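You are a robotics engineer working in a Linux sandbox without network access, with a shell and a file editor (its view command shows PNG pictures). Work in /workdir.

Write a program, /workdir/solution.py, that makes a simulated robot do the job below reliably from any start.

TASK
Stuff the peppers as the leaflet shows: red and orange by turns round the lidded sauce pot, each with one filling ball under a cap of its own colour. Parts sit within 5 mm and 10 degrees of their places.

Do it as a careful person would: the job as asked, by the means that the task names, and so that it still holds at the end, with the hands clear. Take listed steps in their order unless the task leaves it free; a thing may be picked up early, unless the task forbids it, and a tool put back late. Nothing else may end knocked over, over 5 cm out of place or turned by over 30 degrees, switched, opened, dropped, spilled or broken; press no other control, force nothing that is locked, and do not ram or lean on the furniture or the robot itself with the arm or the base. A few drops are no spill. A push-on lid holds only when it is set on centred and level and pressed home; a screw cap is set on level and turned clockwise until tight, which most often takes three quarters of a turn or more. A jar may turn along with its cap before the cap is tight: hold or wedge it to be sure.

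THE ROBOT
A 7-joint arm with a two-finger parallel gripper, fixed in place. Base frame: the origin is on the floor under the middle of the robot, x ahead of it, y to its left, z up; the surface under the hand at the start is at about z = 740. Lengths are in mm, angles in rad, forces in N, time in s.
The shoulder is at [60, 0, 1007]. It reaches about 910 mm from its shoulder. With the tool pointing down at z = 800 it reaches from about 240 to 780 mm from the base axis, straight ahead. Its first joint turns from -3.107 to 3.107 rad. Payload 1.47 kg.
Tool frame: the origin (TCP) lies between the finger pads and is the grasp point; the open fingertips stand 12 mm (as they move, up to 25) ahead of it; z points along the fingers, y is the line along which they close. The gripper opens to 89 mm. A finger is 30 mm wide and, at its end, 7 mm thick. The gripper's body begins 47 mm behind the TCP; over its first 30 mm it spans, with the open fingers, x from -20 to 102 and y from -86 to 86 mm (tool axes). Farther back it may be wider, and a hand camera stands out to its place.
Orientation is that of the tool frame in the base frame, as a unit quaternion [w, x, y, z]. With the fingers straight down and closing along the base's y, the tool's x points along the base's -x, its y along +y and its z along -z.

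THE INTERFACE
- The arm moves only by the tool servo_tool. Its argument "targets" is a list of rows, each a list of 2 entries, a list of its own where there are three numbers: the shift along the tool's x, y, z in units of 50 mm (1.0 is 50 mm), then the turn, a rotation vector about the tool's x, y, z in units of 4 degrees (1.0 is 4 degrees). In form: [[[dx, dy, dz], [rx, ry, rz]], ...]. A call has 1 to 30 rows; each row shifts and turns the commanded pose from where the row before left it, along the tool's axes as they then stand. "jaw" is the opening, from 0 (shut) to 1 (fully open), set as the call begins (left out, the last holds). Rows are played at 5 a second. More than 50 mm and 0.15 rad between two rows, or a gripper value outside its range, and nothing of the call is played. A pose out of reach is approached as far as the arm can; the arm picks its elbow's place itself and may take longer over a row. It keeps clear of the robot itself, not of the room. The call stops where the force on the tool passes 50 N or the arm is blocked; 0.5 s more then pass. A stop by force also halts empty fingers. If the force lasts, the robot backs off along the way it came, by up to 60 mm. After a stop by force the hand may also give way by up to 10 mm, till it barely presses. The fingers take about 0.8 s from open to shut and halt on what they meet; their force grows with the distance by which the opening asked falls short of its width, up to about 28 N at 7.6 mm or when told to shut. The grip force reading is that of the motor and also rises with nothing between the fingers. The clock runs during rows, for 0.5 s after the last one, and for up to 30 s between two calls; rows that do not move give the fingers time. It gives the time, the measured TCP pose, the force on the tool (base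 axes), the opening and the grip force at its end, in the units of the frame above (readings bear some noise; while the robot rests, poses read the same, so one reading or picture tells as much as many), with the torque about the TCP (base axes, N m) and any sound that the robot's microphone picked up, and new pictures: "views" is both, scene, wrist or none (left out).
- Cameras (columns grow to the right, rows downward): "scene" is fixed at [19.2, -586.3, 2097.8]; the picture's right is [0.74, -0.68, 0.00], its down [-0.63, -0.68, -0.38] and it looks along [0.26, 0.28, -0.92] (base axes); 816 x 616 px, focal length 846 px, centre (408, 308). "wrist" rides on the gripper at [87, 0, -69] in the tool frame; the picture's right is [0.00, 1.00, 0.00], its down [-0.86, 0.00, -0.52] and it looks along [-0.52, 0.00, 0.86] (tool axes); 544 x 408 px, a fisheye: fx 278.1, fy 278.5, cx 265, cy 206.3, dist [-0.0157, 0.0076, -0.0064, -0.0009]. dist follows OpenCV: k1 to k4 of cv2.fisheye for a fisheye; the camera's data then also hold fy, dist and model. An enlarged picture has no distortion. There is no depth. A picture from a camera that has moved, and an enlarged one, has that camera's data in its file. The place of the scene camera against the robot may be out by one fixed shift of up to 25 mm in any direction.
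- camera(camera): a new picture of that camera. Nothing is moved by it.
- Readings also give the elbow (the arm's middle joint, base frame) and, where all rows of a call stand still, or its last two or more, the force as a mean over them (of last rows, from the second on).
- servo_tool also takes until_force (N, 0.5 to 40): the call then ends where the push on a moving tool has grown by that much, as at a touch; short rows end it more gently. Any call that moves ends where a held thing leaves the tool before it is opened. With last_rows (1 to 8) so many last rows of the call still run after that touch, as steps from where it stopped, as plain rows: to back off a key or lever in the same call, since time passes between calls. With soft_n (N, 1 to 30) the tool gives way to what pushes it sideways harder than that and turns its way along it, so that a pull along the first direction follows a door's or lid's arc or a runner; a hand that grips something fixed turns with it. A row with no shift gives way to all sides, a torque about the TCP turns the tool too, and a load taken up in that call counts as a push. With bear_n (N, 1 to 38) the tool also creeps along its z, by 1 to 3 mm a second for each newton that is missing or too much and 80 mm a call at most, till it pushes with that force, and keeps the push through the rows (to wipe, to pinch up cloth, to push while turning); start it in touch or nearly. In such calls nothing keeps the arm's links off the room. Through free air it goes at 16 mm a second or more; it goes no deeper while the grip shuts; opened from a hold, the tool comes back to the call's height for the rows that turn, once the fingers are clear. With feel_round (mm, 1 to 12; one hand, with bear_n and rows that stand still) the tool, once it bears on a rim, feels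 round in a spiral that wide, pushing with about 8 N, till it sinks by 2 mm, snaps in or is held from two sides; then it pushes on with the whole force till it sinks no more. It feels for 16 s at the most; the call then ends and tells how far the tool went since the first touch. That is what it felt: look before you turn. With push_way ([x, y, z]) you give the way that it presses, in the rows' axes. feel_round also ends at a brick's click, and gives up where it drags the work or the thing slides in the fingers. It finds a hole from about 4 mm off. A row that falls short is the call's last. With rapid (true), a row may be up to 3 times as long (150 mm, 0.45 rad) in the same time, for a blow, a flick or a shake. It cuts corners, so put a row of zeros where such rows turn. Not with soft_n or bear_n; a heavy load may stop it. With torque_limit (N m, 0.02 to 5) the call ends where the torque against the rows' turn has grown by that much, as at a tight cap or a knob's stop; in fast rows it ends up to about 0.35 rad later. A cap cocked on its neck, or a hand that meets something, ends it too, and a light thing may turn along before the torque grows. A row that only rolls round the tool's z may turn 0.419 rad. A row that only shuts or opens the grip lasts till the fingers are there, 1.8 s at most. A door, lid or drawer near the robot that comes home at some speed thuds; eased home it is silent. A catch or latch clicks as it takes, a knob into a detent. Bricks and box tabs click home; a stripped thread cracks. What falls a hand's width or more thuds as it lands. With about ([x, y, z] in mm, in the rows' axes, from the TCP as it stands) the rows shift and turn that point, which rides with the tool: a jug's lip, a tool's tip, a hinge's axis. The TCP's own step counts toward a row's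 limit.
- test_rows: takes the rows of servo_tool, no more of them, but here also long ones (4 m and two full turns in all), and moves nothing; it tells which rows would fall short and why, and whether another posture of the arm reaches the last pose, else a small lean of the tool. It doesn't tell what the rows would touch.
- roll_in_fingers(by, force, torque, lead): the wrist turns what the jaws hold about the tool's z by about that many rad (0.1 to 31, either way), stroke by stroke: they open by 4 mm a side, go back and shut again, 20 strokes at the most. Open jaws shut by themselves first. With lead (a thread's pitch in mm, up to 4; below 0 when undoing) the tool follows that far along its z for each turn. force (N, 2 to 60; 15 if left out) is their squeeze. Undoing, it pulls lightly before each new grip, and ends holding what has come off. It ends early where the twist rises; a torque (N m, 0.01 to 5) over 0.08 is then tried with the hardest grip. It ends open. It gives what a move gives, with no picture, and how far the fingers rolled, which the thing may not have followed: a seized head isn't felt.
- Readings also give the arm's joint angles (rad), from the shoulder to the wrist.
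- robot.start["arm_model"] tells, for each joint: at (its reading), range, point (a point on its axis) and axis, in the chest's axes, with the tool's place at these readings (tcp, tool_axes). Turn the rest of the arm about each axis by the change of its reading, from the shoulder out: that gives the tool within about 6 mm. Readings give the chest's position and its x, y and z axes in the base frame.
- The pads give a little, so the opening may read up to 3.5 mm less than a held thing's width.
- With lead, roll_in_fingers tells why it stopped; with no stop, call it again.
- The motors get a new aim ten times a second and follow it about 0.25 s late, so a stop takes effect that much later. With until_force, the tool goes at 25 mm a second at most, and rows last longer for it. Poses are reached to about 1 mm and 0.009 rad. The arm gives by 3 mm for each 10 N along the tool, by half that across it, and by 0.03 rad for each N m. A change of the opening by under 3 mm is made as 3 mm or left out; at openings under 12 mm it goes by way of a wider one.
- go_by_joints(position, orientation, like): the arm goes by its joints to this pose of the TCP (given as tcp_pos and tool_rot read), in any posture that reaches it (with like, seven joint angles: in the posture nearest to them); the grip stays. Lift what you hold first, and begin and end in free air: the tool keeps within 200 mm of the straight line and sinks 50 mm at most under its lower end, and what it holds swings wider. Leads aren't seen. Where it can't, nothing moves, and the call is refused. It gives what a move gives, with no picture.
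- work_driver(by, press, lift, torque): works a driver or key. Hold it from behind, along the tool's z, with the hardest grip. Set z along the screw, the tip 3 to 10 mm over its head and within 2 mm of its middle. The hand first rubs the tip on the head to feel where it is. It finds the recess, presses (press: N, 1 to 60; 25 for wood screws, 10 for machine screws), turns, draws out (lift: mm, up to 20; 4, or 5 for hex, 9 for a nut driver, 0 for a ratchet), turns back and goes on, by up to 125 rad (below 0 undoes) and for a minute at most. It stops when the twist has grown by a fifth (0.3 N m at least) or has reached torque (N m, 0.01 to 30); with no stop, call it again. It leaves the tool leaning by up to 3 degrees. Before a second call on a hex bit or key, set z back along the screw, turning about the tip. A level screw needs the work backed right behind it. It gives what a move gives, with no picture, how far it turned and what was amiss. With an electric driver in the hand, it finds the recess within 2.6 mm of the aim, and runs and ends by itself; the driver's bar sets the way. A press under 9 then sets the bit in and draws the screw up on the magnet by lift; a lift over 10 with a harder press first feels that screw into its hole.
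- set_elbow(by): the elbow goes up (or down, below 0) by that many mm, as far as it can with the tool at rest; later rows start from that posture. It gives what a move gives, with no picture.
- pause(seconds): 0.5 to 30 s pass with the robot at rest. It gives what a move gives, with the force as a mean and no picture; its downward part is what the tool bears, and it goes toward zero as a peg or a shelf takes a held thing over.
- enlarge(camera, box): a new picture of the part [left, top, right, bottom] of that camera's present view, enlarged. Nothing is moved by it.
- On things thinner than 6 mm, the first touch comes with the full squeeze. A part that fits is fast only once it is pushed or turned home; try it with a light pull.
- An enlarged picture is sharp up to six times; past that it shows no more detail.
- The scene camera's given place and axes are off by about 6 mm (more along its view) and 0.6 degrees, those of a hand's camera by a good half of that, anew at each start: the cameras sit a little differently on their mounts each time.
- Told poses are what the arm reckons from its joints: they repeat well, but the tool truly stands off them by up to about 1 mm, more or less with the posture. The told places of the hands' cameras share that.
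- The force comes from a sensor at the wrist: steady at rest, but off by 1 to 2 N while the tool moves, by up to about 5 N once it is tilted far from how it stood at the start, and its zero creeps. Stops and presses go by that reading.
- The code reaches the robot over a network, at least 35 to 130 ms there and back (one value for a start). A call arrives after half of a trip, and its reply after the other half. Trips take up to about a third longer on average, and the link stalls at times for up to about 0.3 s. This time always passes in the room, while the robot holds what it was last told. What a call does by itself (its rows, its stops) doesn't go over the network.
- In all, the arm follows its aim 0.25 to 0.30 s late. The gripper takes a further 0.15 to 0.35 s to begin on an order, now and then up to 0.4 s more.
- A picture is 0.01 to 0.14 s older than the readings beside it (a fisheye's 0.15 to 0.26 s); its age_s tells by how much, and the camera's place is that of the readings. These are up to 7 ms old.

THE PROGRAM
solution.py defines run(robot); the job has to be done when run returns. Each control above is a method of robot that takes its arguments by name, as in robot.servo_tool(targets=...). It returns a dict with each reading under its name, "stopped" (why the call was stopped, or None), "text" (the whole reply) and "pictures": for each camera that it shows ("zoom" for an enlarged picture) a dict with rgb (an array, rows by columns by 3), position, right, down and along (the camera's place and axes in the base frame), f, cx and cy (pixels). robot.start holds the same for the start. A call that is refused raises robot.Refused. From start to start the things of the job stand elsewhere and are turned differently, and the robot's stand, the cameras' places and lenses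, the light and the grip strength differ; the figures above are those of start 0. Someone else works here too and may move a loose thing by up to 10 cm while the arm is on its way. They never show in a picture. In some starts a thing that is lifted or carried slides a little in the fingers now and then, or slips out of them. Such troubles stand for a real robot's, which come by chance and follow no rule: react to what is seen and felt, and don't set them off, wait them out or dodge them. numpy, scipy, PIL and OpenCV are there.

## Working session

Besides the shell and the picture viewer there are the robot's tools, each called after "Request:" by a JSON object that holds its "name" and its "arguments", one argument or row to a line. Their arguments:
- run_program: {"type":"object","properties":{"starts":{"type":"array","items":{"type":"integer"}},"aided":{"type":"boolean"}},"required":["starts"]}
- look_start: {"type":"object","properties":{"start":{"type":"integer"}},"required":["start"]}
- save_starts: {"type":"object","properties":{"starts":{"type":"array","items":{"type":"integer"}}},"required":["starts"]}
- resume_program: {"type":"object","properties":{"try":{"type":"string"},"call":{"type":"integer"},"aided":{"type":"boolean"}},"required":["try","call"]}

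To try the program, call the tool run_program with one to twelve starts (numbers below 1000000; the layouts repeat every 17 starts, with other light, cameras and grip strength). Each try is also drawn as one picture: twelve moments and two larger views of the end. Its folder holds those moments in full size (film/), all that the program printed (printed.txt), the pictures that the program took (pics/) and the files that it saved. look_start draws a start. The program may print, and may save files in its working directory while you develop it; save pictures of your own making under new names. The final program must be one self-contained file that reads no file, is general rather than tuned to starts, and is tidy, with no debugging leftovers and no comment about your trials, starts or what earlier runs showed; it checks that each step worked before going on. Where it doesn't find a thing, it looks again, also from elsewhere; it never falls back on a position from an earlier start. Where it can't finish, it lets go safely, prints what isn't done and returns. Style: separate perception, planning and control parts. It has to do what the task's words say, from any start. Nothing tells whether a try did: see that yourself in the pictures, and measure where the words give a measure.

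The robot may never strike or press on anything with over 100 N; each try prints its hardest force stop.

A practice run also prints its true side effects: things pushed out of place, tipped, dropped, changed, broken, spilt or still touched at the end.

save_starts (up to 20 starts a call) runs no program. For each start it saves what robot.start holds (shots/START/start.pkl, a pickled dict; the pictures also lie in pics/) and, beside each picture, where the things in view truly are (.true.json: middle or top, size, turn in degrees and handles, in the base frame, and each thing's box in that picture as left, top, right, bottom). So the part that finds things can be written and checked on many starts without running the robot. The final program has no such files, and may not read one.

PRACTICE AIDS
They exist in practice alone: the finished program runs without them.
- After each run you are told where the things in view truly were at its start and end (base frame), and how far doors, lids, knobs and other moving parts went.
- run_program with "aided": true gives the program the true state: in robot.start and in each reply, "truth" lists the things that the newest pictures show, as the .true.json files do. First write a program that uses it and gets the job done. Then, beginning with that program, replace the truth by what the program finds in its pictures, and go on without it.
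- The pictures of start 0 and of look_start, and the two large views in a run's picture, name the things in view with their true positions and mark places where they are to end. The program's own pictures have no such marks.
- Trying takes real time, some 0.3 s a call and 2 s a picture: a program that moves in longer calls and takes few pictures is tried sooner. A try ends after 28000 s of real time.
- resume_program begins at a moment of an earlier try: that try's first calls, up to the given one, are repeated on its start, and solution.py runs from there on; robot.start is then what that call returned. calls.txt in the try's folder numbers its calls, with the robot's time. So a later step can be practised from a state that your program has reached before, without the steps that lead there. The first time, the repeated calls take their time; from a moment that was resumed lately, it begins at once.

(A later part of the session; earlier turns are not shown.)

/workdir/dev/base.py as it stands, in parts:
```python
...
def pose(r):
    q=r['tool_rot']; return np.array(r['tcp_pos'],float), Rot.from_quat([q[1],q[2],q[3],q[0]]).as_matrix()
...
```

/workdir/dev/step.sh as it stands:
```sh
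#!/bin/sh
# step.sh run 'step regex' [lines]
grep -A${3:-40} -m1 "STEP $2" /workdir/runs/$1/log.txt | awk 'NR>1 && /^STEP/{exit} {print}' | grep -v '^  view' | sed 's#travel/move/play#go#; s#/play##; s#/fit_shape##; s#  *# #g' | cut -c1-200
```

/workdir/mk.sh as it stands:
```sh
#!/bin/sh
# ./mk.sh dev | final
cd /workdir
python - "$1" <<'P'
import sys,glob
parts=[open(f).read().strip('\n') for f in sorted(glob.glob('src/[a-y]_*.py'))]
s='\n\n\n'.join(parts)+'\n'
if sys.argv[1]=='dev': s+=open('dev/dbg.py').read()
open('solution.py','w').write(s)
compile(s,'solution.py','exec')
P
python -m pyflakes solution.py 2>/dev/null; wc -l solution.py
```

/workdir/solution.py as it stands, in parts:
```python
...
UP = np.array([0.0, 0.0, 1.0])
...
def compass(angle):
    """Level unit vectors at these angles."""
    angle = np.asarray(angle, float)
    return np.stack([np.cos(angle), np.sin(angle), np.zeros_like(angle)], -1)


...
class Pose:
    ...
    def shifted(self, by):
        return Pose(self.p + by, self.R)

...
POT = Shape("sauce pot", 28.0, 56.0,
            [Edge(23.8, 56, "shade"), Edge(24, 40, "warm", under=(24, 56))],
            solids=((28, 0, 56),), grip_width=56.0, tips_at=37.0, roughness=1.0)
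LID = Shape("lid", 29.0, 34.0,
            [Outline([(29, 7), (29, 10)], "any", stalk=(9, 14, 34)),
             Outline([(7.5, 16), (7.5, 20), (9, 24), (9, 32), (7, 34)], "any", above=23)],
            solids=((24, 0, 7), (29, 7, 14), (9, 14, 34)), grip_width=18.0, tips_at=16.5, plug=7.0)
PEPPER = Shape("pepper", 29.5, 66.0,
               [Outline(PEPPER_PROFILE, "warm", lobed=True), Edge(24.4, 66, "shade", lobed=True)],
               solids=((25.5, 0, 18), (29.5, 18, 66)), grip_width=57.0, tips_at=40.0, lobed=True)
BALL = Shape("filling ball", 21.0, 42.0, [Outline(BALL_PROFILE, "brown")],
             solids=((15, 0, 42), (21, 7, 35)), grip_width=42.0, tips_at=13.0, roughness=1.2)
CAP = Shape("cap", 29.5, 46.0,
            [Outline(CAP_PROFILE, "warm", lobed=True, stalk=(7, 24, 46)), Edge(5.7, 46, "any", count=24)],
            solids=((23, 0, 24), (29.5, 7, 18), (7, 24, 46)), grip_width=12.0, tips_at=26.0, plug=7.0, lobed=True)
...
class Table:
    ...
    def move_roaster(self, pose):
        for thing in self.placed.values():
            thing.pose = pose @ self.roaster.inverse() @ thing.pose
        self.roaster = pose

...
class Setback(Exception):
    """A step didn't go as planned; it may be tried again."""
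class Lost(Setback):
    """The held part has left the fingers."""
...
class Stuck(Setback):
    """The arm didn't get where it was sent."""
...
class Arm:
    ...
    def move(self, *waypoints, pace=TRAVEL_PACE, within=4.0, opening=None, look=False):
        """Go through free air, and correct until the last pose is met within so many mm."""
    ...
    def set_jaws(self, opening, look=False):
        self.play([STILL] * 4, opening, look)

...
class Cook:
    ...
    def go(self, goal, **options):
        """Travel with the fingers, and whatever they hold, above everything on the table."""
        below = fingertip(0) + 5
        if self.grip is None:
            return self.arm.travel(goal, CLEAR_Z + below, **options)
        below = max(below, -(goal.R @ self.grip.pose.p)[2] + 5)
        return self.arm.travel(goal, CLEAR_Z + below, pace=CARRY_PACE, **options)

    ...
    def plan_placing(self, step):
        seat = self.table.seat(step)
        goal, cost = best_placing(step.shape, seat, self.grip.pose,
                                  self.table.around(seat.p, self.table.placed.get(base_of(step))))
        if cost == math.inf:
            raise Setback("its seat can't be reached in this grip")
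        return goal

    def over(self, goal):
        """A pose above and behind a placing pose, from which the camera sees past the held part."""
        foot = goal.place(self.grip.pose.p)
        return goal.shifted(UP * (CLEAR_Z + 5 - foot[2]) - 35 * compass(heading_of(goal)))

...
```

Request:
{"name": "run_program", "arguments": {
  "starts": [9,22,23,24,25,26,27,28,29,30,31,32],
  "aided": true
}}

```text
start 9: the program ran to its end; ended at 624 s after 223 calls; force stops 0; side effects: none; picture: runs/016_start9/film.png
truly, at the start (base frame, mm): pepper roaster middle [433.0, 35.0, 758.0], turned -87.0 degrees; red hollow pepper middle [325.0, 413.0, 777.0], turned -86.0 degrees; red pepper cap middle [490.0, 341.0, 767.0], turned -86.0 degrees; filling ball middle [360.0, -255.0, 765.0], turned -82.0 degrees; orange hollow pepper middle [331.0, 331.0, 777.0], turned -49.0 degrees; orange pepper cap middle [485.0, 423.0, 767.0], turned -33.0 degrees; filling ball middle [371.0, -333.0, 765.0], turned -21.0 degrees; red hollow pepper middle [336.0, 249.0, 777.0], turned -12.0 degrees; red pepper cap middle [565.0, 428.0, 767.0], turned 20.0 degrees; filling ball middle [382.0, -410.0, 765.0], turned 40.0 degrees; orange hollow pepper middle [410.0, 336.0, 777.0], turned 25.0 degrees; orange pepper cap middle [495.0, 259.0, 767.0], turned 73.0 degrees; filling ball middle [435.0, -245.0, 765.0], turned 101.0 degrees; red hollow pepper middle [405.0, 418.0, 777.0], turned 62.0 degrees; red pepper cap middle [575.0, 264.0, 767.0], turned 126.0 degrees; filling ball middle [446.0, -322.0, 765.0], turned 162.0 degrees
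truly, at the end (base frame, mm): pepper roaster middle [433.0, 35.0, 758.0], turned -87.0 degrees; red hollow pepper middle [360.0, 73.0, 778.0], turned -178.0 degrees; red pepper cap middle [501.0, 78.0, 827.0], turned -88.0 degrees; orange hollow pepper middle [364.0, -11.0, 778.0], turned -89.0 degrees; orange pepper cap middle [363.0, -10.0, 827.0], turned -88.0 degrees; red hollow pepper middle [437.0, -47.0, 778.0], turned -90.0 degrees; red pepper cap middle [360.0, 72.0, 827.0], turned 3.0 degrees; orange hollow pepper middle [428.0, 116.0, 778.0], turned 2.0 degrees; orange pepper cap middle [505.0, -4.0, 827.0], turned 3.0 degrees; red hollow pepper middle [501.0, 78.0, 778.0], turned 95.0 degrees; red pepper cap middle [436.0, -49.0, 827.0], turned 97.0 degrees; orange hollow pepper middle [506.0, -2.0, 778.0], turned 4.0 degrees; orange pepper cap middle [428.0, 116.0, 827.0], turned -178.0 degrees; sauce pot lid middle [432.0, 34.0, 812.0], turned -48.0 degrees; grey pepper tray middle [450.0, 338.0, 746.0], turned -86.0 degrees; pepper leaflet middle [749.0, 73.0, 873.0], turned -90.0 degrees
Done: the pot is lidded and the six peppers are stuffed and capped.
real 591 cpu 49 views 132

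start 22: the program ran to its end; ended at 659 s after 233 calls; force stops 0; side effects: none; picture: runs/016_start22/film.png
truly, at the start (base frame, mm): pepper roaster middle [490.0, -19.0, 758.0], turned -86.0 degrees; red hollow pepper middle [325.0, 363.0, 777.0], turned -86.0 degrees; red pepper cap middle [490.0, 291.0, 767.0], turned -86.0 degrees; filling ball middle [363.0, -289.0, 765.0], turned -78.0 degrees; orange hollow pepper middle [331.0, 281.0, 777.0], turned -49.0 degrees; orange pepper cap middle [485.0, 373.0, 767.0], turned -33.0 degrees; filling ball middle [379.0, -365.0, 765.0], turned -17.0 degrees; red hollow pepper middle [336.0, 199.0, 777.0], turned -12.0 degrees; red pepper cap middle [565.0, 378.0, 767.0], turned 20.0 degrees; filling ball middle [395.0, -442.0, 765.0], turned 44.0 degrees; orange hollow pepper middle [410.0, 286.0, 777.0], turned 25.0 degrees; orange pepper cap middle [495.0, 209.0, 767.0], turned 73.0 degrees; filling ball middle [437.0, -274.0, 765.0], turned 105.0 degrees; red hollow pepper middle [405.0, 368.0, 777.0], turned 62.0 degrees; red pepper cap middle [575.0, 214.0, 767.0], turned 126.0 degrees; filling ball middle [453.0, -350.0, 765.0], turned 166.0 degrees
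truly, at the end (base frame, mm): pepper roaster middle [490.0, -19.0, 758.0], turned -86.0 degrees; red hollow pepper middle [415.0, 17.0, 778.0], turned -173.0 degrees; red pepper cap middle [558.0, 27.0, 827.0], turned -86.0 degrees; orange hollow pepper middle [422.0, -67.0, 778.0], turned -176.0 degrees; orange pepper cap middle [422.0, -68.0, 827.0], turned -87.0 degrees; red hollow pepper middle [497.0, -100.0, 778.0], turned -86.0 degrees; red pepper cap middle [414.0, 16.0, 827.0], turned 6.0 degrees; orange hollow pepper middle [483.0, 63.0, 778.0], turned 4.0 degrees; orange pepper cap middle [564.0, -55.0, 827.0], turned 5.0 degrees; red hollow pepper middle [558.0, 27.0, 778.0], turned 96.0 degrees; red pepper cap middle [495.0, -102.0, 827.0], turned 96.0 degrees; orange hollow pepper middle [564.0, -54.0, 778.0], turned 5.0 degrees; orange pepper cap middle [483.0, 62.0, 827.0], turned -176.0 degrees; sauce pot middle [490.0, -19.0, 773.0], turned -56.0 degrees; sauce pot lid middle [489.0, -19.0, 812.0], turned -40.0 degrees; pepper leaflet middle [753.0, 2.0, 873.0], turned -86.0 degrees
red pepper in place 5: it isn't where it was a moment ago
Done: the pot is lidded and the six peppers are stuffed and capped.
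real 611 cpu 52 views 135

start 23: the program ran to its end; ended at 627 s after 225 calls; force stops 0; side effects: none; picture: runs/016_start23/film.png
truly, at the start (base frame, mm): pepper roaster middle [447.0, -19.0, 758.0], turned -86.0 degrees; red hollow pepper middle [325.0, 363.0, 777.0], turned -86.0 degrees; red pepper cap middle [490.0, 291.0, 767.0], turned -86.0 degrees; filling ball middle [362.0, -270.0, 765.0], turned -85.0 degrees; orange hollow pepper middle [331.0, 281.0, 777.0], turned -49.0 degrees; orange pepper cap middle [485.0, 373.0, 767.0], turned -33.0 degrees; filling ball middle [369.0, -348.0, 765.0], turned -24.0 degrees; red hollow pepper middle [336.0, 199.0, 777.0], turned -12.0 degrees; red pepper cap middle [565.0, 378.0, 767.0], turned 20.0 degrees; filling ball middle [376.0, -425.0, 765.0], turned 37.0 degrees; orange hollow pepper middle [410.0, 286.0, 777.0], turned 25.0 degrees; orange pepper cap middle [495.0, 209.0, 767.0], turned 73.0 degrees; filling ball middle [437.0, -263.0, 765.0], turned 98.0 degrees; red hollow pepper middle [405.0, 368.0, 777.0], turned 62.0 degrees; red pepper cap middle [575.0, 214.0, 767.0], turned 126.0 degrees; filling ball middle [444.0, -341.0, 765.0], turned 159.0 degrees
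truly, at the end (base frame, mm): pepper roaster middle [447.0, -19.0, 758.0], turned -86.0 degrees; red hollow pepper middle [372.0, 17.0, 778.0], turned -176.0 degrees; red pepper cap middle [515.0, 25.0, 827.0], turned -86.0 degrees; orange hollow pepper middle [378.0, -65.0, 778.0], turned -86.0 degrees; orange pepper cap middle [377.0, -63.0, 827.0], turned -87.0 degrees; red hollow pepper middle [452.0, -99.0, 778.0], turned -87.0 degrees; red pepper cap middle [371.0, 17.0, 827.0], turned 4.0 degrees; orange hollow pepper middle [440.0, 64.0, 778.0], turned -86.0 degrees; orange pepper cap middle [518.0, -53.0, 827.0], turned 2.0 degrees; red hollow pepper middle [515.0, 27.0, 778.0], turned 96.0 degrees; red pepper cap middle [450.0, -100.0, 827.0], turned 94.0 degrees; orange hollow pepper middle [519.0, -54.0, 778.0], turned 0.0 degrees; orange pepper cap middle [440.0, 64.0, 827.0], turned -177.0 degrees; sauce pot middle [446.0, -19.0, 773.0], turned -64.0 degrees; sauce pot lid middle [446.0, -18.0, 812.0], turned -55.0 degrees; pepper leaflet middle [749.0, 21.0, 873.0], turned -89.0 degrees
Done: the pot is lidded and the six peppers are stuffed and capped.
real 584 cpu 48 views 132

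start 24: the program ran to its end; ended at 624 s after 226 calls; force stops 0; side effects: none; picture: runs/016_start24/film.png
truly, at the start (base frame, mm): pepper roaster middle [488.0, 320.0, 758.0], turned -42.0 degrees; red hollow pepper middle [107.0, 472.0, 777.0], turned -36.0 degrees; red pepper cap middle [268.0, 552.0, 767.0], turned -36.0 degrees; filling ball middle [621.0, 80.0, 765.0], turned -48.0 degrees; orange hollow pepper middle [173.0, 423.0, 777.0], turned 1.0 degrees; orange pepper cap middle [202.0, 601.0, 767.0], turned 17.0 degrees; filling ball middle [674.0, 22.0, 765.0], turned 13.0 degrees; red hollow pepper middle [239.0, 375.0, 777.0], turned 38.0 degrees; red pepper cap middle [249.0, 665.0, 767.0], turned 70.0 degrees; filling ball middle [726.0, -36.0, 765.0], turned 74.0 degrees; orange hollow pepper middle [220.0, 488.0, 777.0], turned 75.0 degrees; orange pepper cap middle [334.0, 503.0, 767.0], turned 123.0 degrees; filling ball middle [677.0, 130.0, 765.0], turned 135.0 degrees; red hollow pepper middle [154.0, 536.0, 777.0], turned 112.0 degrees; red pepper cap middle [381.0, 568.0, 767.0], turned 176.0 degrees; filling ball middle [729.0, 72.0, 765.0], turned -164.0 degrees
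truly, at the end (base frame, mm): pepper roaster middle [488.0, 320.0, 758.0], turned -42.0 degrees; red hollow pepper middle [409.0, 295.0, 778.0], turned -131.0 degrees; red pepper cap middle [507.0, 398.0, 827.0], turned -43.0 degrees; orange hollow pepper middle [468.0, 239.0, 778.0], turned -43.0 degrees; orange pepper cap middle [467.0, 237.0, 827.0], turned -46.0 degrees; red hollow pepper middle [547.0, 265.0, 778.0], turned -44.0 degrees; red pepper cap middle [410.0, 294.0, 827.0], turned 49.0 degrees; orange hollow pepper middle [426.0, 375.0, 778.0], turned 49.0 degrees; orange pepper cap middle [566.0, 343.0, 827.0], turned 139.0 degrees; red hollow pepper middle [506.0, 399.0, 778.0], turned 139.0 degrees; red pepper cap middle [546.0, 262.0, 827.0], turned 133.0 degrees; orange hollow pepper middle [566.0, 344.0, 778.0], turned 49.0 degrees; orange pepper cap middle [426.0, 374.0, 827.0], turned -132.0 degrees; sauce pot lid middle [488.0, 321.0, 812.0], turned -19.0 degrees; pepper leaflet middle [672.0, 533.0, 873.0], turned -41.0 degrees; grey pepper tray middle [244.0, 520.0, 746.0], turned -36.0 degrees
Done: the pot is lidded and the six peppers are stuffed and capped.
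real 591 cpu 50 views 132

start 25: the program ran to its end; ended at 632 s after 227 calls; force stops 0; side effects: none; picture: runs/016_start25/film.png
truly, at the start (base frame, mm): pepper roaster middle [429.0, 35.0, 758.0], turned -86.0 degrees; red hollow pepper middle [282.0, 410.0, 777.0], turned -89.0 degrees; red pepper cap middle [443.0, 330.0, 767.0], turned -89.0 degrees; filling ball middle [375.0, -210.0, 765.0], turned -100.0 degrees; orange hollow pepper middle [283.0, 328.0, 777.0], turned -52.0 degrees; orange pepper cap middle [442.0, 412.0, 767.0], turned -36.0 degrees; filling ball middle [362.0, -287.0, 765.0], turned -39.0 degrees; red hollow pepper middle [284.0, 246.0, 777.0], turned -15.0 degrees; red pepper cap middle [522.0, 412.0, 767.0], turned 17.0 degrees; filling ball middle [349.0, -364.0, 765.0], turned 22.0 degrees; orange hollow pepper middle [363.0, 329.0, 777.0], turned 22.0 degrees; orange pepper cap middle [444.0, 248.0, 767.0], turned 70.0 degrees; filling ball middle [449.0, -222.0, 765.0], turned 83.0 degrees; red hollow pepper middle [362.0, 411.0, 777.0], turned 59.0 degrees; red pepper cap middle [524.0, 248.0, 767.0], turned 123.0 degrees; filling ball middle [436.0, -299.0, 765.0], turned 144.0 degrees
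truly, at the end (base frame, mm): pepper roaster middle [429.0, 35.0, 758.0], turned -86.0 degrees; red hollow pepper middle [354.0, 70.0, 778.0], turned -178.0 degrees; red pepper cap middle [500.0, 80.0, 827.0], turned -87.0 degrees; orange hollow pepper middle [359.0, -8.0, 778.0], turned -177.0 degrees; orange pepper cap middle [357.0, -10.0, 827.0], turned -87.0 degrees; red hollow pepper middle [433.0, -47.0, 778.0], turned -87.0 degrees; red pepper cap middle [354.0, 70.0, 827.0], turned 3.0 degrees; orange hollow pepper middle [423.0, 119.0, 778.0], turned -88.0 degrees; orange pepper cap middle [499.0, -1.0, 827.0], turned 4.0 degrees; red hollow pepper middle [499.0, 80.0, 778.0], turned 97.0 degrees; red pepper cap middle [431.0, -47.0, 827.0], turned 96.0 degrees; orange hollow pepper middle [500.0, -1.0, 778.0], turned 4.0 degrees; orange pepper cap middle [422.0, 119.0, 827.0], turned -178.0 degrees; sauce pot middle [430.0, 35.0, 773.0], turned -67.0 degrees; sauce pot lid middle [430.0, 35.0, 812.0], turned -55.0 degrees; pepper leaflet middle [701.0, 36.0, 873.0], turned -87.0 degrees
orange cap in place 2: it isn't where it was a moment ago
Done: the pot is lidded and the six peppers are stuffed and capped.
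real 597 cpu 51 views 135

start 26: the program ran to its end; ended at 657 s after 226 calls; force stops 0; side effects: none; picture: runs/016_start26/film.png
truly, at the start (base frame, mm): pepper roaster middle [433.0, 35.0, 758.0], turned -87.0 degrees; red hollow pepper middle [325.0, 413.0, 777.0], turned -86.0 degrees; red pepper cap middle [490.0, 341.0, 767.0], turned -86.0 degrees; filling ball middle [360.0, -255.0, 765.0], turned -82.0 degrees; orange hollow pepper middle [331.0, 331.0, 777.0], turned -49.0 degrees; orange pepper cap middle [485.0, 423.0, 767.0], turned -33.0 degrees; filling ball middle [371.0, -333.0, 765.0], turned -21.0 degrees; red hollow pepper middle [336.0, 249.0, 777.0], turned -12.0 degrees; red pepper cap middle [565.0, 428.0, 767.0], turned 20.0 degrees; filling ball middle [382.0, -410.0, 765.0], turned 40.0 degrees; orange hollow pepper middle [410.0, 336.0, 777.0], turned 25.0 degrees; orange pepper cap middle [495.0, 259.0, 767.0], turned 73.0 degrees; filling ball middle [435.0, -245.0, 765.0], turned 101.0 degrees; red hollow pepper middle [405.0, 418.0, 777.0], turned 62.0 degrees; red pepper cap middle [575.0, 264.0, 767.0], turned 126.0 degrees; filling ball middle [446.0, -322.0, 765.0], turned 162.0 degrees
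truly, at the end (base frame, mm): pepper roaster middle [433.0, 35.0, 758.0], turned -87.0 degrees; red hollow pepper middle [358.0, 72.0, 778.0], turned -175.0 degrees; red pepper cap middle [504.0, 79.0, 827.0], turned -89.0 degrees; orange hollow pepper middle [364.0, -11.0, 778.0], turned -88.0 degrees; orange pepper cap middle [362.0, -11.0, 827.0], turned -83.0 degrees; red hollow pepper middle [436.0, -46.0, 778.0], turned -88.0 degrees; red pepper cap middle [358.0, 71.0, 827.0], turned 4.0 degrees; orange hollow pepper middle [429.0, 116.0, 778.0], turned 3.0 degrees; orange pepper cap middle [503.0, -1.0, 827.0], turned 3.0 degrees; red hollow pepper middle [503.0, 80.0, 778.0], turned 93.0 degrees; red pepper cap middle [434.0, -48.0, 827.0], turned 94.0 degrees; orange hollow pepper middle [504.0, -1.0, 778.0], turned 4.0 degrees; orange pepper cap middle [427.0, 116.0, 827.0], turned -178.0 degrees; sauce pot lid middle [433.0, 34.0, 812.0], turned -45.0 degrees; grey pepper tray middle [450.0, 338.0, 746.0], turned -86.0 degrees; pepper leaflet middle [749.0, 73.0, 873.0], turned -90.0 degrees
Done: the pot is lidded and the six peppers are stuffed and capped.
real 602 cpu 52 views 138

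start 27: the program ran to its end; ended at 656 s after 232 calls; force stops 0; side effects: none; picture: runs/016_start27/film.png
truly, at the start (base frame, mm): pepper roaster middle [397.0, 364.0, 758.0], turned -43.0 degrees; red hollow pepper middle [5.0, 539.0, 777.0], turned -46.0 degrees; red pepper cap middle [176.0, 592.0, 767.0], turned -46.0 degrees; filling ball middle [473.0, 89.0, 765.0], turned -37.0 degrees; orange hollow pepper middle [62.0, 480.0, 777.0], turned -9.0 degrees; orange pepper cap middle [119.0, 651.0, 767.0], turned 7.0 degrees; filling ball middle [535.0, 42.0, 765.0], turned 24.0 degrees; red hollow pepper middle [120.0, 422.0, 777.0], turned 28.0 degrees; red pepper cap middle [176.0, 707.0, 767.0], turned 60.0 degrees; filling ball middle [596.0, -5.0, 765.0], turned 85.0 degrees; orange hollow pepper middle [119.0, 536.0, 777.0], turned 65.0 degrees; orange pepper cap middle [234.0, 534.0, 767.0], turned 113.0 degrees; filling ball middle [518.0, 149.0, 765.0], turned 146.0 degrees; red hollow pepper middle [62.0, 595.0, 777.0], turned 102.0 degrees; red pepper cap middle [291.0, 590.0, 767.0], turned 166.0 degrees; filling ball middle [580.0, 102.0, 765.0], turned -153.0 degrees
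truly, at the end (base frame, mm): pepper roaster middle [397.0, 364.0, 758.0], turned -43.0 degrees; red hollow pepper middle [319.0, 339.0, 778.0], turned -133.0 degrees; red pepper cap middle [416.0, 443.0, 827.0], turned -42.0 degrees; orange hollow pepper middle [379.0, 285.0, 778.0], turned -44.0 degrees; orange pepper cap middle [380.0, 285.0, 827.0], turned -43.0 degrees; red hollow pepper middle [456.0, 308.0, 778.0], turned -40.0 degrees; red pepper cap middle [319.0, 338.0, 827.0], turned 48.0 degrees; orange hollow pepper middle [338.0, 420.0, 778.0], turned -42.0 degrees; orange pepper cap middle [475.0, 390.0, 827.0], turned 48.0 degrees; red hollow pepper middle [416.0, 443.0, 778.0], turned 140.0 degrees; red pepper cap middle [456.0, 308.0, 827.0], turned 140.0 degrees; orange hollow pepper middle [475.0, 389.0, 778.0], turned 50.0 degrees; orange pepper cap middle [338.0, 419.0, 827.0], turned -133.0 degrees; sauce pot middle [397.0, 364.0, 773.0], turned -13.0 degrees; sauce pot lid middle [397.0, 363.0, 812.0], turned -8.0 degrees; pepper leaflet middle [569.0, 551.0, 873.0], turned -46.0 degrees
sauce pot in the middle: it slipped out of the fingers
Done: the pot is lidded and the six peppers are stuffed and capped.
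real 604 cpu 51 views 135

start 28: the program ran to its end; ended at 700 s after 243 calls; force stops 0; side effects: none; picture: runs/016_start28/film.png
truly, at the start (base frame, mm): pepper roaster middle [489.0, -15.0, 758.0], turned -86.0 degrees; red hollow pepper middle [310.0, 399.0, 777.0], turned -83.0 degrees; red pepper cap middle [478.0, 336.0, 767.0], turned -83.0 degrees; filling ball middle [368.0, -333.0, 765.0], turned -71.0 degrees; orange hollow pepper middle [319.0, 317.0, 777.0], turned -46.0 degrees; orange pepper cap middle [468.0, 418.0, 767.0], turned -30.0 degrees; filling ball middle [394.0, -406.0, 765.0], turned -10.0 degrees; red hollow pepper middle [329.0, 236.0, 777.0], turned -9.0 degrees; red pepper cap middle [548.0, 427.0, 767.0], turned 23.0 degrees; filling ball middle [420.0, -480.0, 765.0], turned 51.0 degrees; orange hollow pepper middle [399.0, 327.0, 777.0], turned 28.0 degrees; orange pepper cap middle [488.0, 255.0, 767.0], turned 76.0 degrees; filling ball middle [439.0, -308.0, 765.0], turned 112.0 degrees; red hollow pepper middle [389.0, 408.0, 777.0], turned 65.0 degrees; red pepper cap middle [567.0, 264.0, 767.0], turned 129.0 degrees; filling ball middle [465.0, -381.0, 765.0], turned 173.0 degrees
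truly, at the end (base frame, mm): pepper roaster middle [489.0, -15.0, 758.0], turned -86.0 degrees; red hollow pepper middle [414.0, 22.0, 778.0], turned -175.0 degrees; red pepper cap middle [557.0, 29.0, 827.0], turned -86.0 degrees; orange hollow pepper middle [420.0, -59.0, 778.0], turned -87.0 degrees; orange pepper cap middle [418.0, -60.0, 827.0], turned -86.0 degrees; red hollow pepper middle [493.0, -96.0, 778.0], turned -87.0 degrees; red pepper cap middle [414.0, 21.0, 827.0], turned 4.0 degrees; orange hollow pepper middle [483.0, 68.0, 778.0], turned -86.0 degrees; orange pepper cap middle [559.0, -51.0, 827.0], turned 6.0 degrees; red hollow pepper middle [557.0, 29.0, 778.0], turned 95.0 degrees; red pepper cap middle [492.0, -97.0, 827.0], turned 95.0 degrees; orange hollow pepper middle [560.0, -51.0, 778.0], turned 5.0 degrees; orange pepper cap middle [482.0, 68.0, 827.0], turned -177.0 degrees; sauce pot middle [490.0, -16.0, 773.0], turned -40.0 degrees; sauce pot lid middle [490.0, -16.0, 812.0], turned -39.0 degrees; pepper leaflet middle [750.0, -16.0, 873.0], turned -89.0 degrees
red pepper in place 3: it doesn't sit true
orange pepper in place 4: it doesn't sit true
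Done: the pot is lidded and the six peppers are stuffed and capped.
real 645 cpu 53 views 142

start 29: the program ran to its end; ended at 635 s after 225 calls; force stops 0; side effects: none; picture: runs/016_start29/film.png
truly, at the start (base frame, mm): pepper roaster middle [464.0, -66.0, 758.0], turned -89.0 degrees; red hollow pepper middle [325.0, 313.0, 777.0], turned -86.0 degrees; red pepper cap middle [490.0, 241.0, 767.0], turned -86.0 degrees; filling ball middle [374.0, -355.0, 765.0], turned -79.0 degrees; orange hollow pepper middle [331.0, 231.0, 777.0], turned -49.0 degrees; orange pepper cap middle [485.0, 323.0, 767.0], turned -33.0 degrees; filling ball middle [388.0, -432.0, 765.0], turned -18.0 degrees; red hollow pepper middle [336.0, 149.0, 777.0], turned -12.0 degrees; red pepper cap middle [565.0, 328.0, 767.0], turned 20.0 degrees; filling ball middle [403.0, -509.0, 765.0], turned 43.0 degrees; orange hollow pepper middle [410.0, 236.0, 777.0], turned 25.0 degrees; orange pepper cap middle [495.0, 159.0, 767.0], turned 73.0 degrees; filling ball middle [448.0, -341.0, 765.0], turned 104.0 degrees; red hollow pepper middle [405.0, 318.0, 777.0], turned 62.0 degrees; red pepper cap middle [575.0, 164.0, 767.0], turned 126.0 degrees; filling ball middle [462.0, -418.0, 765.0], turned 165.0 degrees
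truly, at the end (base frame, mm): pepper roaster middle [464.0, -66.0, 758.0], turned -89.0 degrees; red hollow pepper middle [390.0, -25.0, 778.0], turned -177.0 degrees; red pepper cap middle [533.0, -24.0, 827.0], turned -90.0 degrees; orange hollow pepper middle [393.0, -108.0, 778.0], turned -91.0 degrees; orange pepper cap middle [391.0, -110.0, 827.0], turned -90.0 degrees; red hollow pepper middle [465.0, -148.0, 778.0], turned -86.0 degrees; red pepper cap middle [389.0, -25.0, 827.0], turned 1.0 degrees; orange hollow pepper middle [462.0, 17.0, 778.0], turned 5.0 degrees; orange pepper cap middle [532.0, -105.0, 827.0], turned 1.0 degrees; red hollow pepper middle [534.0, -24.0, 778.0], turned 91.0 degrees; red pepper cap middle [464.0, -148.0, 827.0], turned 93.0 degrees; orange hollow pepper middle [534.0, -105.0, 778.0], turned 1.0 degrees; orange pepper cap middle [463.0, 16.0, 827.0], turned -179.0 degrees; sauce pot middle [464.0, -67.0, 773.0], turned -61.0 degrees; sauce pot lid middle [466.0, -66.0, 812.0], turned -42.0 degrees; pepper leaflet middle [752.0, -61.0, 873.0], turned -88.0 degrees
Done: the pot is lidded and the six peppers are stuffed and capped.
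real 600 cpu 50 views 132

start 30: the program ran to its end; ended at 637 s after 229 calls; force stops 0; side effects: none; picture: runs/016_start30/film.png
truly, at the start (base frame, mm): pepper roaster middle [440.0, -73.0, 758.0], turned -88.0 degrees; red hollow pepper middle [325.0, 313.0, 777.0], turned -86.0 degrees; red pepper cap middle [490.0, 241.0, 767.0], turned -86.0 degrees; filling ball middle [409.0, -307.0, 765.0], turned -98.0 degrees; orange hollow pepper middle [331.0, 231.0, 777.0], turned -49.0 degrees; orange pepper cap middle [485.0, 323.0, 767.0], turned -33.0 degrees; filling ball middle [399.0, -384.0, 765.0], turned -37.0 degrees; red hollow pepper middle [336.0, 149.0, 777.0], turned -12.0 degrees; red pepper cap middle [565.0, 328.0, 767.0], turned 20.0 degrees; filling ball middle [389.0, -462.0, 765.0], turned 24.0 degrees; orange hollow pepper middle [410.0, 236.0, 777.0], turned 25.0 degrees; orange pepper cap middle [495.0, 159.0, 767.0], turned 73.0 degrees; filling ball middle [484.0, -317.0, 765.0], turned 85.0 degrees; red hollow pepper middle [405.0, 318.0, 777.0], turned 62.0 degrees; red pepper cap middle [575.0, 164.0, 767.0], turned 126.0 degrees; filling ball middle [473.0, -394.0, 765.0], turned 146.0 degrees
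truly, at the end (base frame, mm): pepper roaster middle [440.0, -73.0, 758.0], turned -88.0 degrees; red hollow pepper middle [368.0, -36.0, 778.0], turned -89.0 degrees; red pepper cap middle [510.0, -29.0, 827.0], turned -89.0 degrees; orange hollow pepper middle [370.0, -117.0, 778.0], turned -89.0 degrees; orange pepper cap middle [369.0, -116.0, 827.0], turned -89.0 degrees; red hollow pepper middle [441.0, -154.0, 778.0], turned -88.0 degrees; red pepper cap middle [366.0, -37.0, 827.0], turned 1.0 degrees; orange hollow pepper middle [437.0, 10.0, 778.0], turned -89.0 degrees; orange pepper cap middle [511.0, -110.0, 827.0], turned 3.0 degrees; red hollow pepper middle [511.0, -30.0, 778.0], turned 94.0 degrees; red pepper cap middle [441.0, -155.0, 827.0], turned 93.0 degrees; orange hollow pepper middle [511.0, -111.0, 778.0], turned 2.0 degrees; orange pepper cap middle [437.0, 9.0, 827.0], turned 179.0 degrees; sauce pot middle [440.0, -73.0, 773.0], turned -76.0 degrees; sauce pot lid middle [440.0, -73.0, 812.0], turned -64.0 degrees; grey pepper tray middle [450.0, 238.0, 746.0], turned -86.0 degrees
red pepper in place 5: it isn't where it was a moment ago
Done: the pot is lidded and the six peppers are stuffed and capped.
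real 591 cpu 51 views 136

start 31: the program ran to its end; ended at 645 s after 232 calls; force stops 0; side effects: none; picture: runs/016_start31/film.png
truly, at the start (base frame, mm): pepper roaster middle [522.0, 353.0, 758.0], turned -42.0 degrees; red hollow pepper middle [136.0, 519.0, 777.0], turned -39.0 degrees; red pepper cap middle [300.0, 593.0, 767.0], turned -39.0 degrees; filling ball middle [612.0, 92.0, 765.0], turned -38.0 degrees; orange hollow pepper middle [199.0, 468.0, 777.0], turned -2.0 degrees; orange pepper cap middle [236.0, 644.0, 767.0], turned 14.0 degrees; filling ball middle [674.0, 44.0, 765.0], turned 23.0 degrees; red hollow pepper middle [263.0, 417.0, 777.0], turned 35.0 degrees; red pepper cap middle [286.0, 706.0, 767.0], turned 67.0 degrees; filling ball middle [736.0, -4.0, 765.0], turned 84.0 degrees; orange hollow pepper middle [250.0, 530.0, 777.0], turned 72.0 degrees; orange pepper cap middle [364.0, 541.0, 767.0], turned 120.0 degrees; filling ball middle [658.0, 151.0, 765.0], turned 145.0 degrees; red hollow pepper middle [186.0, 582.0, 777.0], turned 109.0 degrees; red pepper cap middle [414.0, 604.0, 767.0], turned 173.0 degrees; filling ball middle [720.0, 103.0, 765.0], turned -154.0 degrees
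truly, at the end (base frame, mm): pepper roaster middle [522.0, 353.0, 758.0], turned -42.0 degrees; red hollow pepper middle [442.0, 327.0, 778.0], turned -130.0 degrees; red pepper cap middle [540.0, 433.0, 827.0], turned -43.0 degrees; orange hollow pepper middle [504.0, 274.0, 778.0], turned -43.0 degrees; orange pepper cap middle [503.0, 272.0, 827.0], turned -43.0 degrees; red hollow pepper middle [581.0, 298.0, 778.0], turned -43.0 degrees; red pepper cap middle [442.0, 326.0, 827.0], turned 48.0 degrees; orange hollow pepper middle [460.0, 408.0, 778.0], turned 49.0 degrees; orange pepper cap middle [598.0, 378.0, 827.0], turned 49.0 degrees; red hollow pepper middle [540.0, 434.0, 778.0], turned 138.0 degrees; red pepper cap middle [581.0, 296.0, 827.0], turned 139.0 degrees; orange hollow pepper middle [598.0, 378.0, 778.0], turned 49.0 degrees; orange pepper cap middle [460.0, 408.0, 827.0], turned -130.0 degrees; sauce pot lid middle [521.0, 353.0, 812.0], turned -16.0 degrees; pepper leaflet middle [708.0, 569.0, 873.0], turned -41.0 degrees; grey pepper tray middle [275.0, 561.0, 746.0], turned -39.0 degrees
orange cap in place 2: it doesn't sit true
Done: the pot is lidded and the six peppers are stuffed and capped.
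real 624 cpu 51 views 137

start 32: the program ran to its end; ended at 646 s after 237 calls; force stops 0; side effects: none; picture: runs/016_start32/film.png
truly, at the start (base frame, mm): pepper roaster middle [409.0, -67.0, 758.0], turned -90.0 degrees; red hollow pepper middle [279.0, 295.0, 777.0], turned -89.0 degrees; red pepper cap middle [441.0, 217.0, 767.0], turned -89.0 degrees; filling ball middle [298.0, -342.0, 765.0], turned -81.0 degrees; orange hollow pepper middle [281.0, 213.0, 777.0], turned -52.0 degrees; orange pepper cap middle [439.0, 299.0, 767.0], turned -36.0 degrees; filling ball middle [310.0, -419.0, 765.0], turned -20.0 degrees; red hollow pepper middle [283.0, 131.0, 777.0], turned -15.0 degrees; red pepper cap middle [519.0, 300.0, 767.0], turned 17.0 degrees; filling ball middle [321.0, -496.0, 765.0], turned 41.0 degrees; orange hollow pepper middle [361.0, 215.0, 777.0], turned 22.0 degrees; orange pepper cap middle [443.0, 135.0, 767.0], turned 70.0 degrees; filling ball middle [372.0, -330.0, 765.0], turned 102.0 degrees; red hollow pepper middle [359.0, 297.0, 777.0], turned 59.0 degrees; red pepper cap middle [523.0, 136.0, 767.0], turned 123.0 degrees; filling ball middle [384.0, -408.0, 765.0], turned 163.0 degrees
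truly, at the end (base frame, mm): pepper roaster middle [409.0, -67.0, 758.0], turned -90.0 degrees; red hollow pepper middle [337.0, -25.0, 778.0], turned -179.0 degrees; red pepper cap middle [478.0, -28.0, 827.0], turned -89.0 degrees; orange hollow pepper middle [338.0, -108.0, 778.0], turned -90.0 degrees; orange pepper cap middle [338.0, -108.0, 827.0], turned -89.0 degrees; red hollow pepper middle [410.0, -148.0, 778.0], turned -91.0 degrees; red pepper cap middle [337.0, -24.0, 827.0], turned 0.0 degrees; orange hollow pepper middle [409.0, 14.0, 778.0], turned -91.0 degrees; orange pepper cap middle [479.0, -107.0, 827.0], turned 0.0 degrees; red hollow pepper middle [479.0, -27.0, 778.0], turned 93.0 degrees; red pepper cap middle [408.0, -149.0, 827.0], turned 91.0 degrees; orange hollow pepper middle [480.0, -109.0, 778.0], turned 0.0 degrees; orange pepper cap middle [408.0, 15.0, 827.0], turned 179.0 degrees; sauce pot middle [409.0, -68.0, 773.0], turned -48.0 degrees; sauce pot lid middle [408.0, -68.0, 812.0], turned -46.0 degrees; grey pepper tray middle [401.0, 216.0, 746.0], turned -89.0 degrees
orange pepper in place 4: it doesn't sit true
Done: the pot is lidded and the six peppers are stuffed and capped.
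real 610 cpu 51 views 138
```

```bash
cd /workdir && dev/step.sh 016_start27 'sauce pot' 40 | cut -c1-170 | head -24; for s in 28 31 32; do grep -E 'STEP|seen_on_seat' runs/016_start$s/log.txt | awk '/^STEP/{if(n>1)print buf; buf=$0; n=0; next}{buf=buf"\n"$0; n++}' | cut -c1-170; done; grep -c straighten runs/016_*/log.txt | tr '\n' ' '; grep -c SURVEY runs/016_*/log.txt | cut -d: -f2| tr '\n' ' '
```

```text
STEP sauce pot in the middle
 t=57 move/call [555.7 208.2 914.4] tilt 20 j [0.3 0.1 0. ] open 69.9 g 0.1 F [-0.3, 0.0, -0.1] 
 t=60 move/call [609.3 230.2 841.5] tilt 0 j [0.3 0.1 0.1] open 69.9 g 0.1 F [0.0, 0.2, 0.4] 
 fit_on_floor/refit sauce pot [609.4 230.2 744. ] yaw -17 tilt 0.0 sup 0.78/100 tool [ 0.2 -0.7 97.5] 
 fit_on_floor/refit sauce pot [605.5 228.6 740. ] yaw -8 tilt 0.0 sup 0.60/100 tool [ -3.9 -0.8 101.5] 
 t=63 feel/call [609.8 230.1 802.4] tilt 0 j [0.3 0.1 0.1] open 69.9 g 0.0 F [-0.1, -0.1, 0.2] 
 t=65 set_jaws/call [609.6 230.6 802.9] tilt 0 j [0.3 0.1 0.1] open 55.7 g 23.2 F [-0.4, 1.5, 0.8] 
 pick_up sauce pot [610. 230.1 744. ] yaw -17 tilt 0.0 sup 0.78/99 tool [ 0.1 0.8 58.9] 
 pick_up sauce pot [609.8 230.4 744. ] yaw -17 tilt 0.0 sup 0.75/99 tool [ 0.1 0.5 58.9] 
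 pick_up sauce pot [609.9 231. 744. ] yaw -17 tilt 0.0 sup 0.70/99 tool [ 0.3 -0. 58.9] 
 pick_up sauce pot [609.8 231.4 744. ] yaw -17 tilt 0.0 sup 0.67/99 tool [ 0.4 -0.4 58.9] 
 pick_up sauce pot [609.7 231.7 744. ] yaw -17 tilt 0.0 sup 0.65/99 tool [ 0.5 -0.7 58.9] 
 pick_up sauce pot [609.6 232. 744. ] yaw -17 tilt 0.0 sup 0.63/99 tool [ 0.5 -1. 58.9] 
 pick_up sauce pot [609.5 232.2 744. ] yaw -17 tilt 0.0 sup 0.61/99 tool [ 0.5 -1.3 58.9] 
 pick_up sauce pot [609.4 232.5 744. ] yaw -17 tilt 0.0 sup 0.61/99 tool [ 0.5 -1.6 58.9] 
 pick_up sauce pot [609.2 232.8 744. ] yaw -17 tilt 0.0 sup 0.61/99 tool [ 0.5 -1.9 58.9] 
 t=67 move/call [610. 230.3 914. ] tilt 0 j [0.3 0.1 0. ] open 46.7 g 0.1 F [-0.3, -1.0, 0.9] stopped in row 6: the held thing left the tool; the commanded pose is 
!! Lost it slipped out of the fingers
 t=68 set_jaws/call [610.1 230.4 914.2] tilt 0 j [0.3 0.1 0. ] open 69.9 g 0.1 F [-0.1, -0.3, -0.3] 
 t=70 move/call [557.3 207.8 913.6] tilt 20 j [0.2 0.1 0. ] open 69.9 g 0.0 F [0.1, -0.1, 0.0] 
 t=74 move/call [612.7 221.6 841.7] tilt 0 j [0.3 0.1 0. ] open 69.9 g 0.1 F [-0.4, -0.1, -0.2] 
 fit_on_floor/refit sauce pot [612.3 220.4 744. ] yaw -17 tilt 0.0 sup 0.86/100 tool [-0.8 1. 97.7] 
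 fit_on_floor/refit sauce pot [608.4 218.8 740. ] yaw -8 tilt 0.0 sup 0.61/100 tool [ -5.1 1. 101.7] 
 t=77 feel/call [612.1 220.5 802.1] tilt 0 j [0.3 0.1 0.1] open 69.9 g 0.0 F [-0.4, -0.6, 0.4] 
STEP red pepper in place 3
    seen_on_seat/fit_any_yaw pepper [556.3  30.3 745. ] yaw -81 tilt 0.0 sup 0.88/144 tool [ -3.2  -0.7 173.5] | err [-0.7  0.3 -0. ] yaw 2 tilt 0
    seen_on_seat/fit_any_yaw pepper [556.2  29.9 744.9] yaw -84 tilt 0.0 sup 0.90/144 tool [ -4.    0.6 173.9] | err [-0.8  0.9 -0.1] yaw 1 tilt 0
STEP orange pepper in place 4
    seen_on_seat/fit_any_yaw pepper [480.7  69.  745. ] yaw -81 tilt 0.0 sup 0.82/144 tool [ -5.5   2.4 173.6] | err [-1.3  1.  -0. ] yaw -0 tilt 0
    seen_on_seat/fit_any_yaw pepper [482.6  68.7 745. ] yaw -87 tilt 0.0 sup 0.85/144 tool [ -3.9  -0.5 173.1] | err [-0.4  0.7 -0. ] yaw -1 tilt 0
STEP orange cap in place 2
    seen_on_seat/fit_any_yaw cap [594.3 378.6 804. ] yaw -34 tilt 0.0 sup 0.67/96 tool [ 15.3  -0.7 117.2] | err [-0.7  0.6 -0. ] yaw 2 tilt 0
    seen_on_seat/fit_any_yaw cap [596.9 378.6 804. ] yaw 49 tilt 0.0 sup 0.82/96 tool [ 18.6  -0.4 118. ] | err [-1.1  0.6 -0. ] yaw 0 tilt 0
STEP orange pepper in place 4
    seen_on_seat/fit_any_yaw pepper [410.9  16.4 745. ] yaw -5 tilt 0.0 sup 0.75/144 tool [ -4.8  -0.5 174. ] | err [ 0.9  0.4 -0. ] yaw -1 tilt 0
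    seen_on_seat/fit_any_yaw pepper [409.6  15.2 745. ] yaw -91 tilt 0.0 sup 0.81/144 tool [ -3.   -0.  174.8] | err [ 0.6  0.2 -0. ] yaw -0 tilt 0
runs/016_start22/log.txt:2 runs/016_start23/log.txt:1 runs/016_start24/log.txt:0 runs/016_start25/log.txt:0 runs/016_start26/log.txt:0 runs/016_start27/log.txt:1 runs/016_start28/log.txt:1 runs/016_start29/log.txt:1 runs/016_start30/log.txt:0 runs/016_start31/log.txt:0 runs/016_start32/log.txt:1 runs/016_start9/log.txt:1 1 1 1 1 2 1 1 1 1 1 1 1 
```

```bash
cd /workdir && cp solution.py /tmp/sol_016.py && cat > dev/inject.py <<'P'

# ---- fault injection (practice only) ----
_done=set(); _sd=Cook.set_down
def _inj(self,step):
    mode=_MODE[0]; key=(step.shape,step.slot); first=key not in _done; _done.add(key)
    if mode==0:
        if first and key in [(POT,None),(LID,None),(PEPPER,1),(BALL,1),(CAP,1)]:
            self.go(self.over(self.plan_placing(step))); raise Setback('INJECTED put back')
        if first and key in [(PEPPER,3),(CAP,3)]:
            self.go(self.over(self.plan_placing(step))); raise Stuck('INJECTED stuck')
        if key==(CAP,5):
            self.go(self.over(self.plan_placing(step))); raise Setback('INJECTED for good')
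    if mode==1 and first and key in [(POT,None),(LID,None),(PEPPER,2),(PEPPER,5),(BALL,2),(CAP,0),(CAP,4)]:
        k=len(_done); self.table.move_roaster(self.table.roaster.shifted(70*compass(k*2.1))); print('INJECTED roaster shift',step)
    if mode>=2 and first and key in [(LID,None),(PEPPER,1),(PEPPER,4),(BALL,1),(BALL,4),(CAP,1),(CAP,4)]:
        self.arm.move(self.arm.pose.shifted(UP*(35 if mode==2 else 70))); self.arm.set_jaws(step.shape.grip_width+8); raise Lost('INJECTED drop')
    return _sd(self,step)
Cook.set_down=_inj
_MODE=[0]; _run2=run
def run(robot):
    x=robot.start['truth']; x=x if isinstance(x,list) else x['things']
    r=[t for t in x if 'roaster' in t['name']][0]['centre']
    _MODE[0]={440:0,421:1,490:2,429:3}[round(r[0])]
    _run2(robot)
P
./mk.sh dev; cat dev/inject.py >> solution.py
```

```text
1597 solution.py
```

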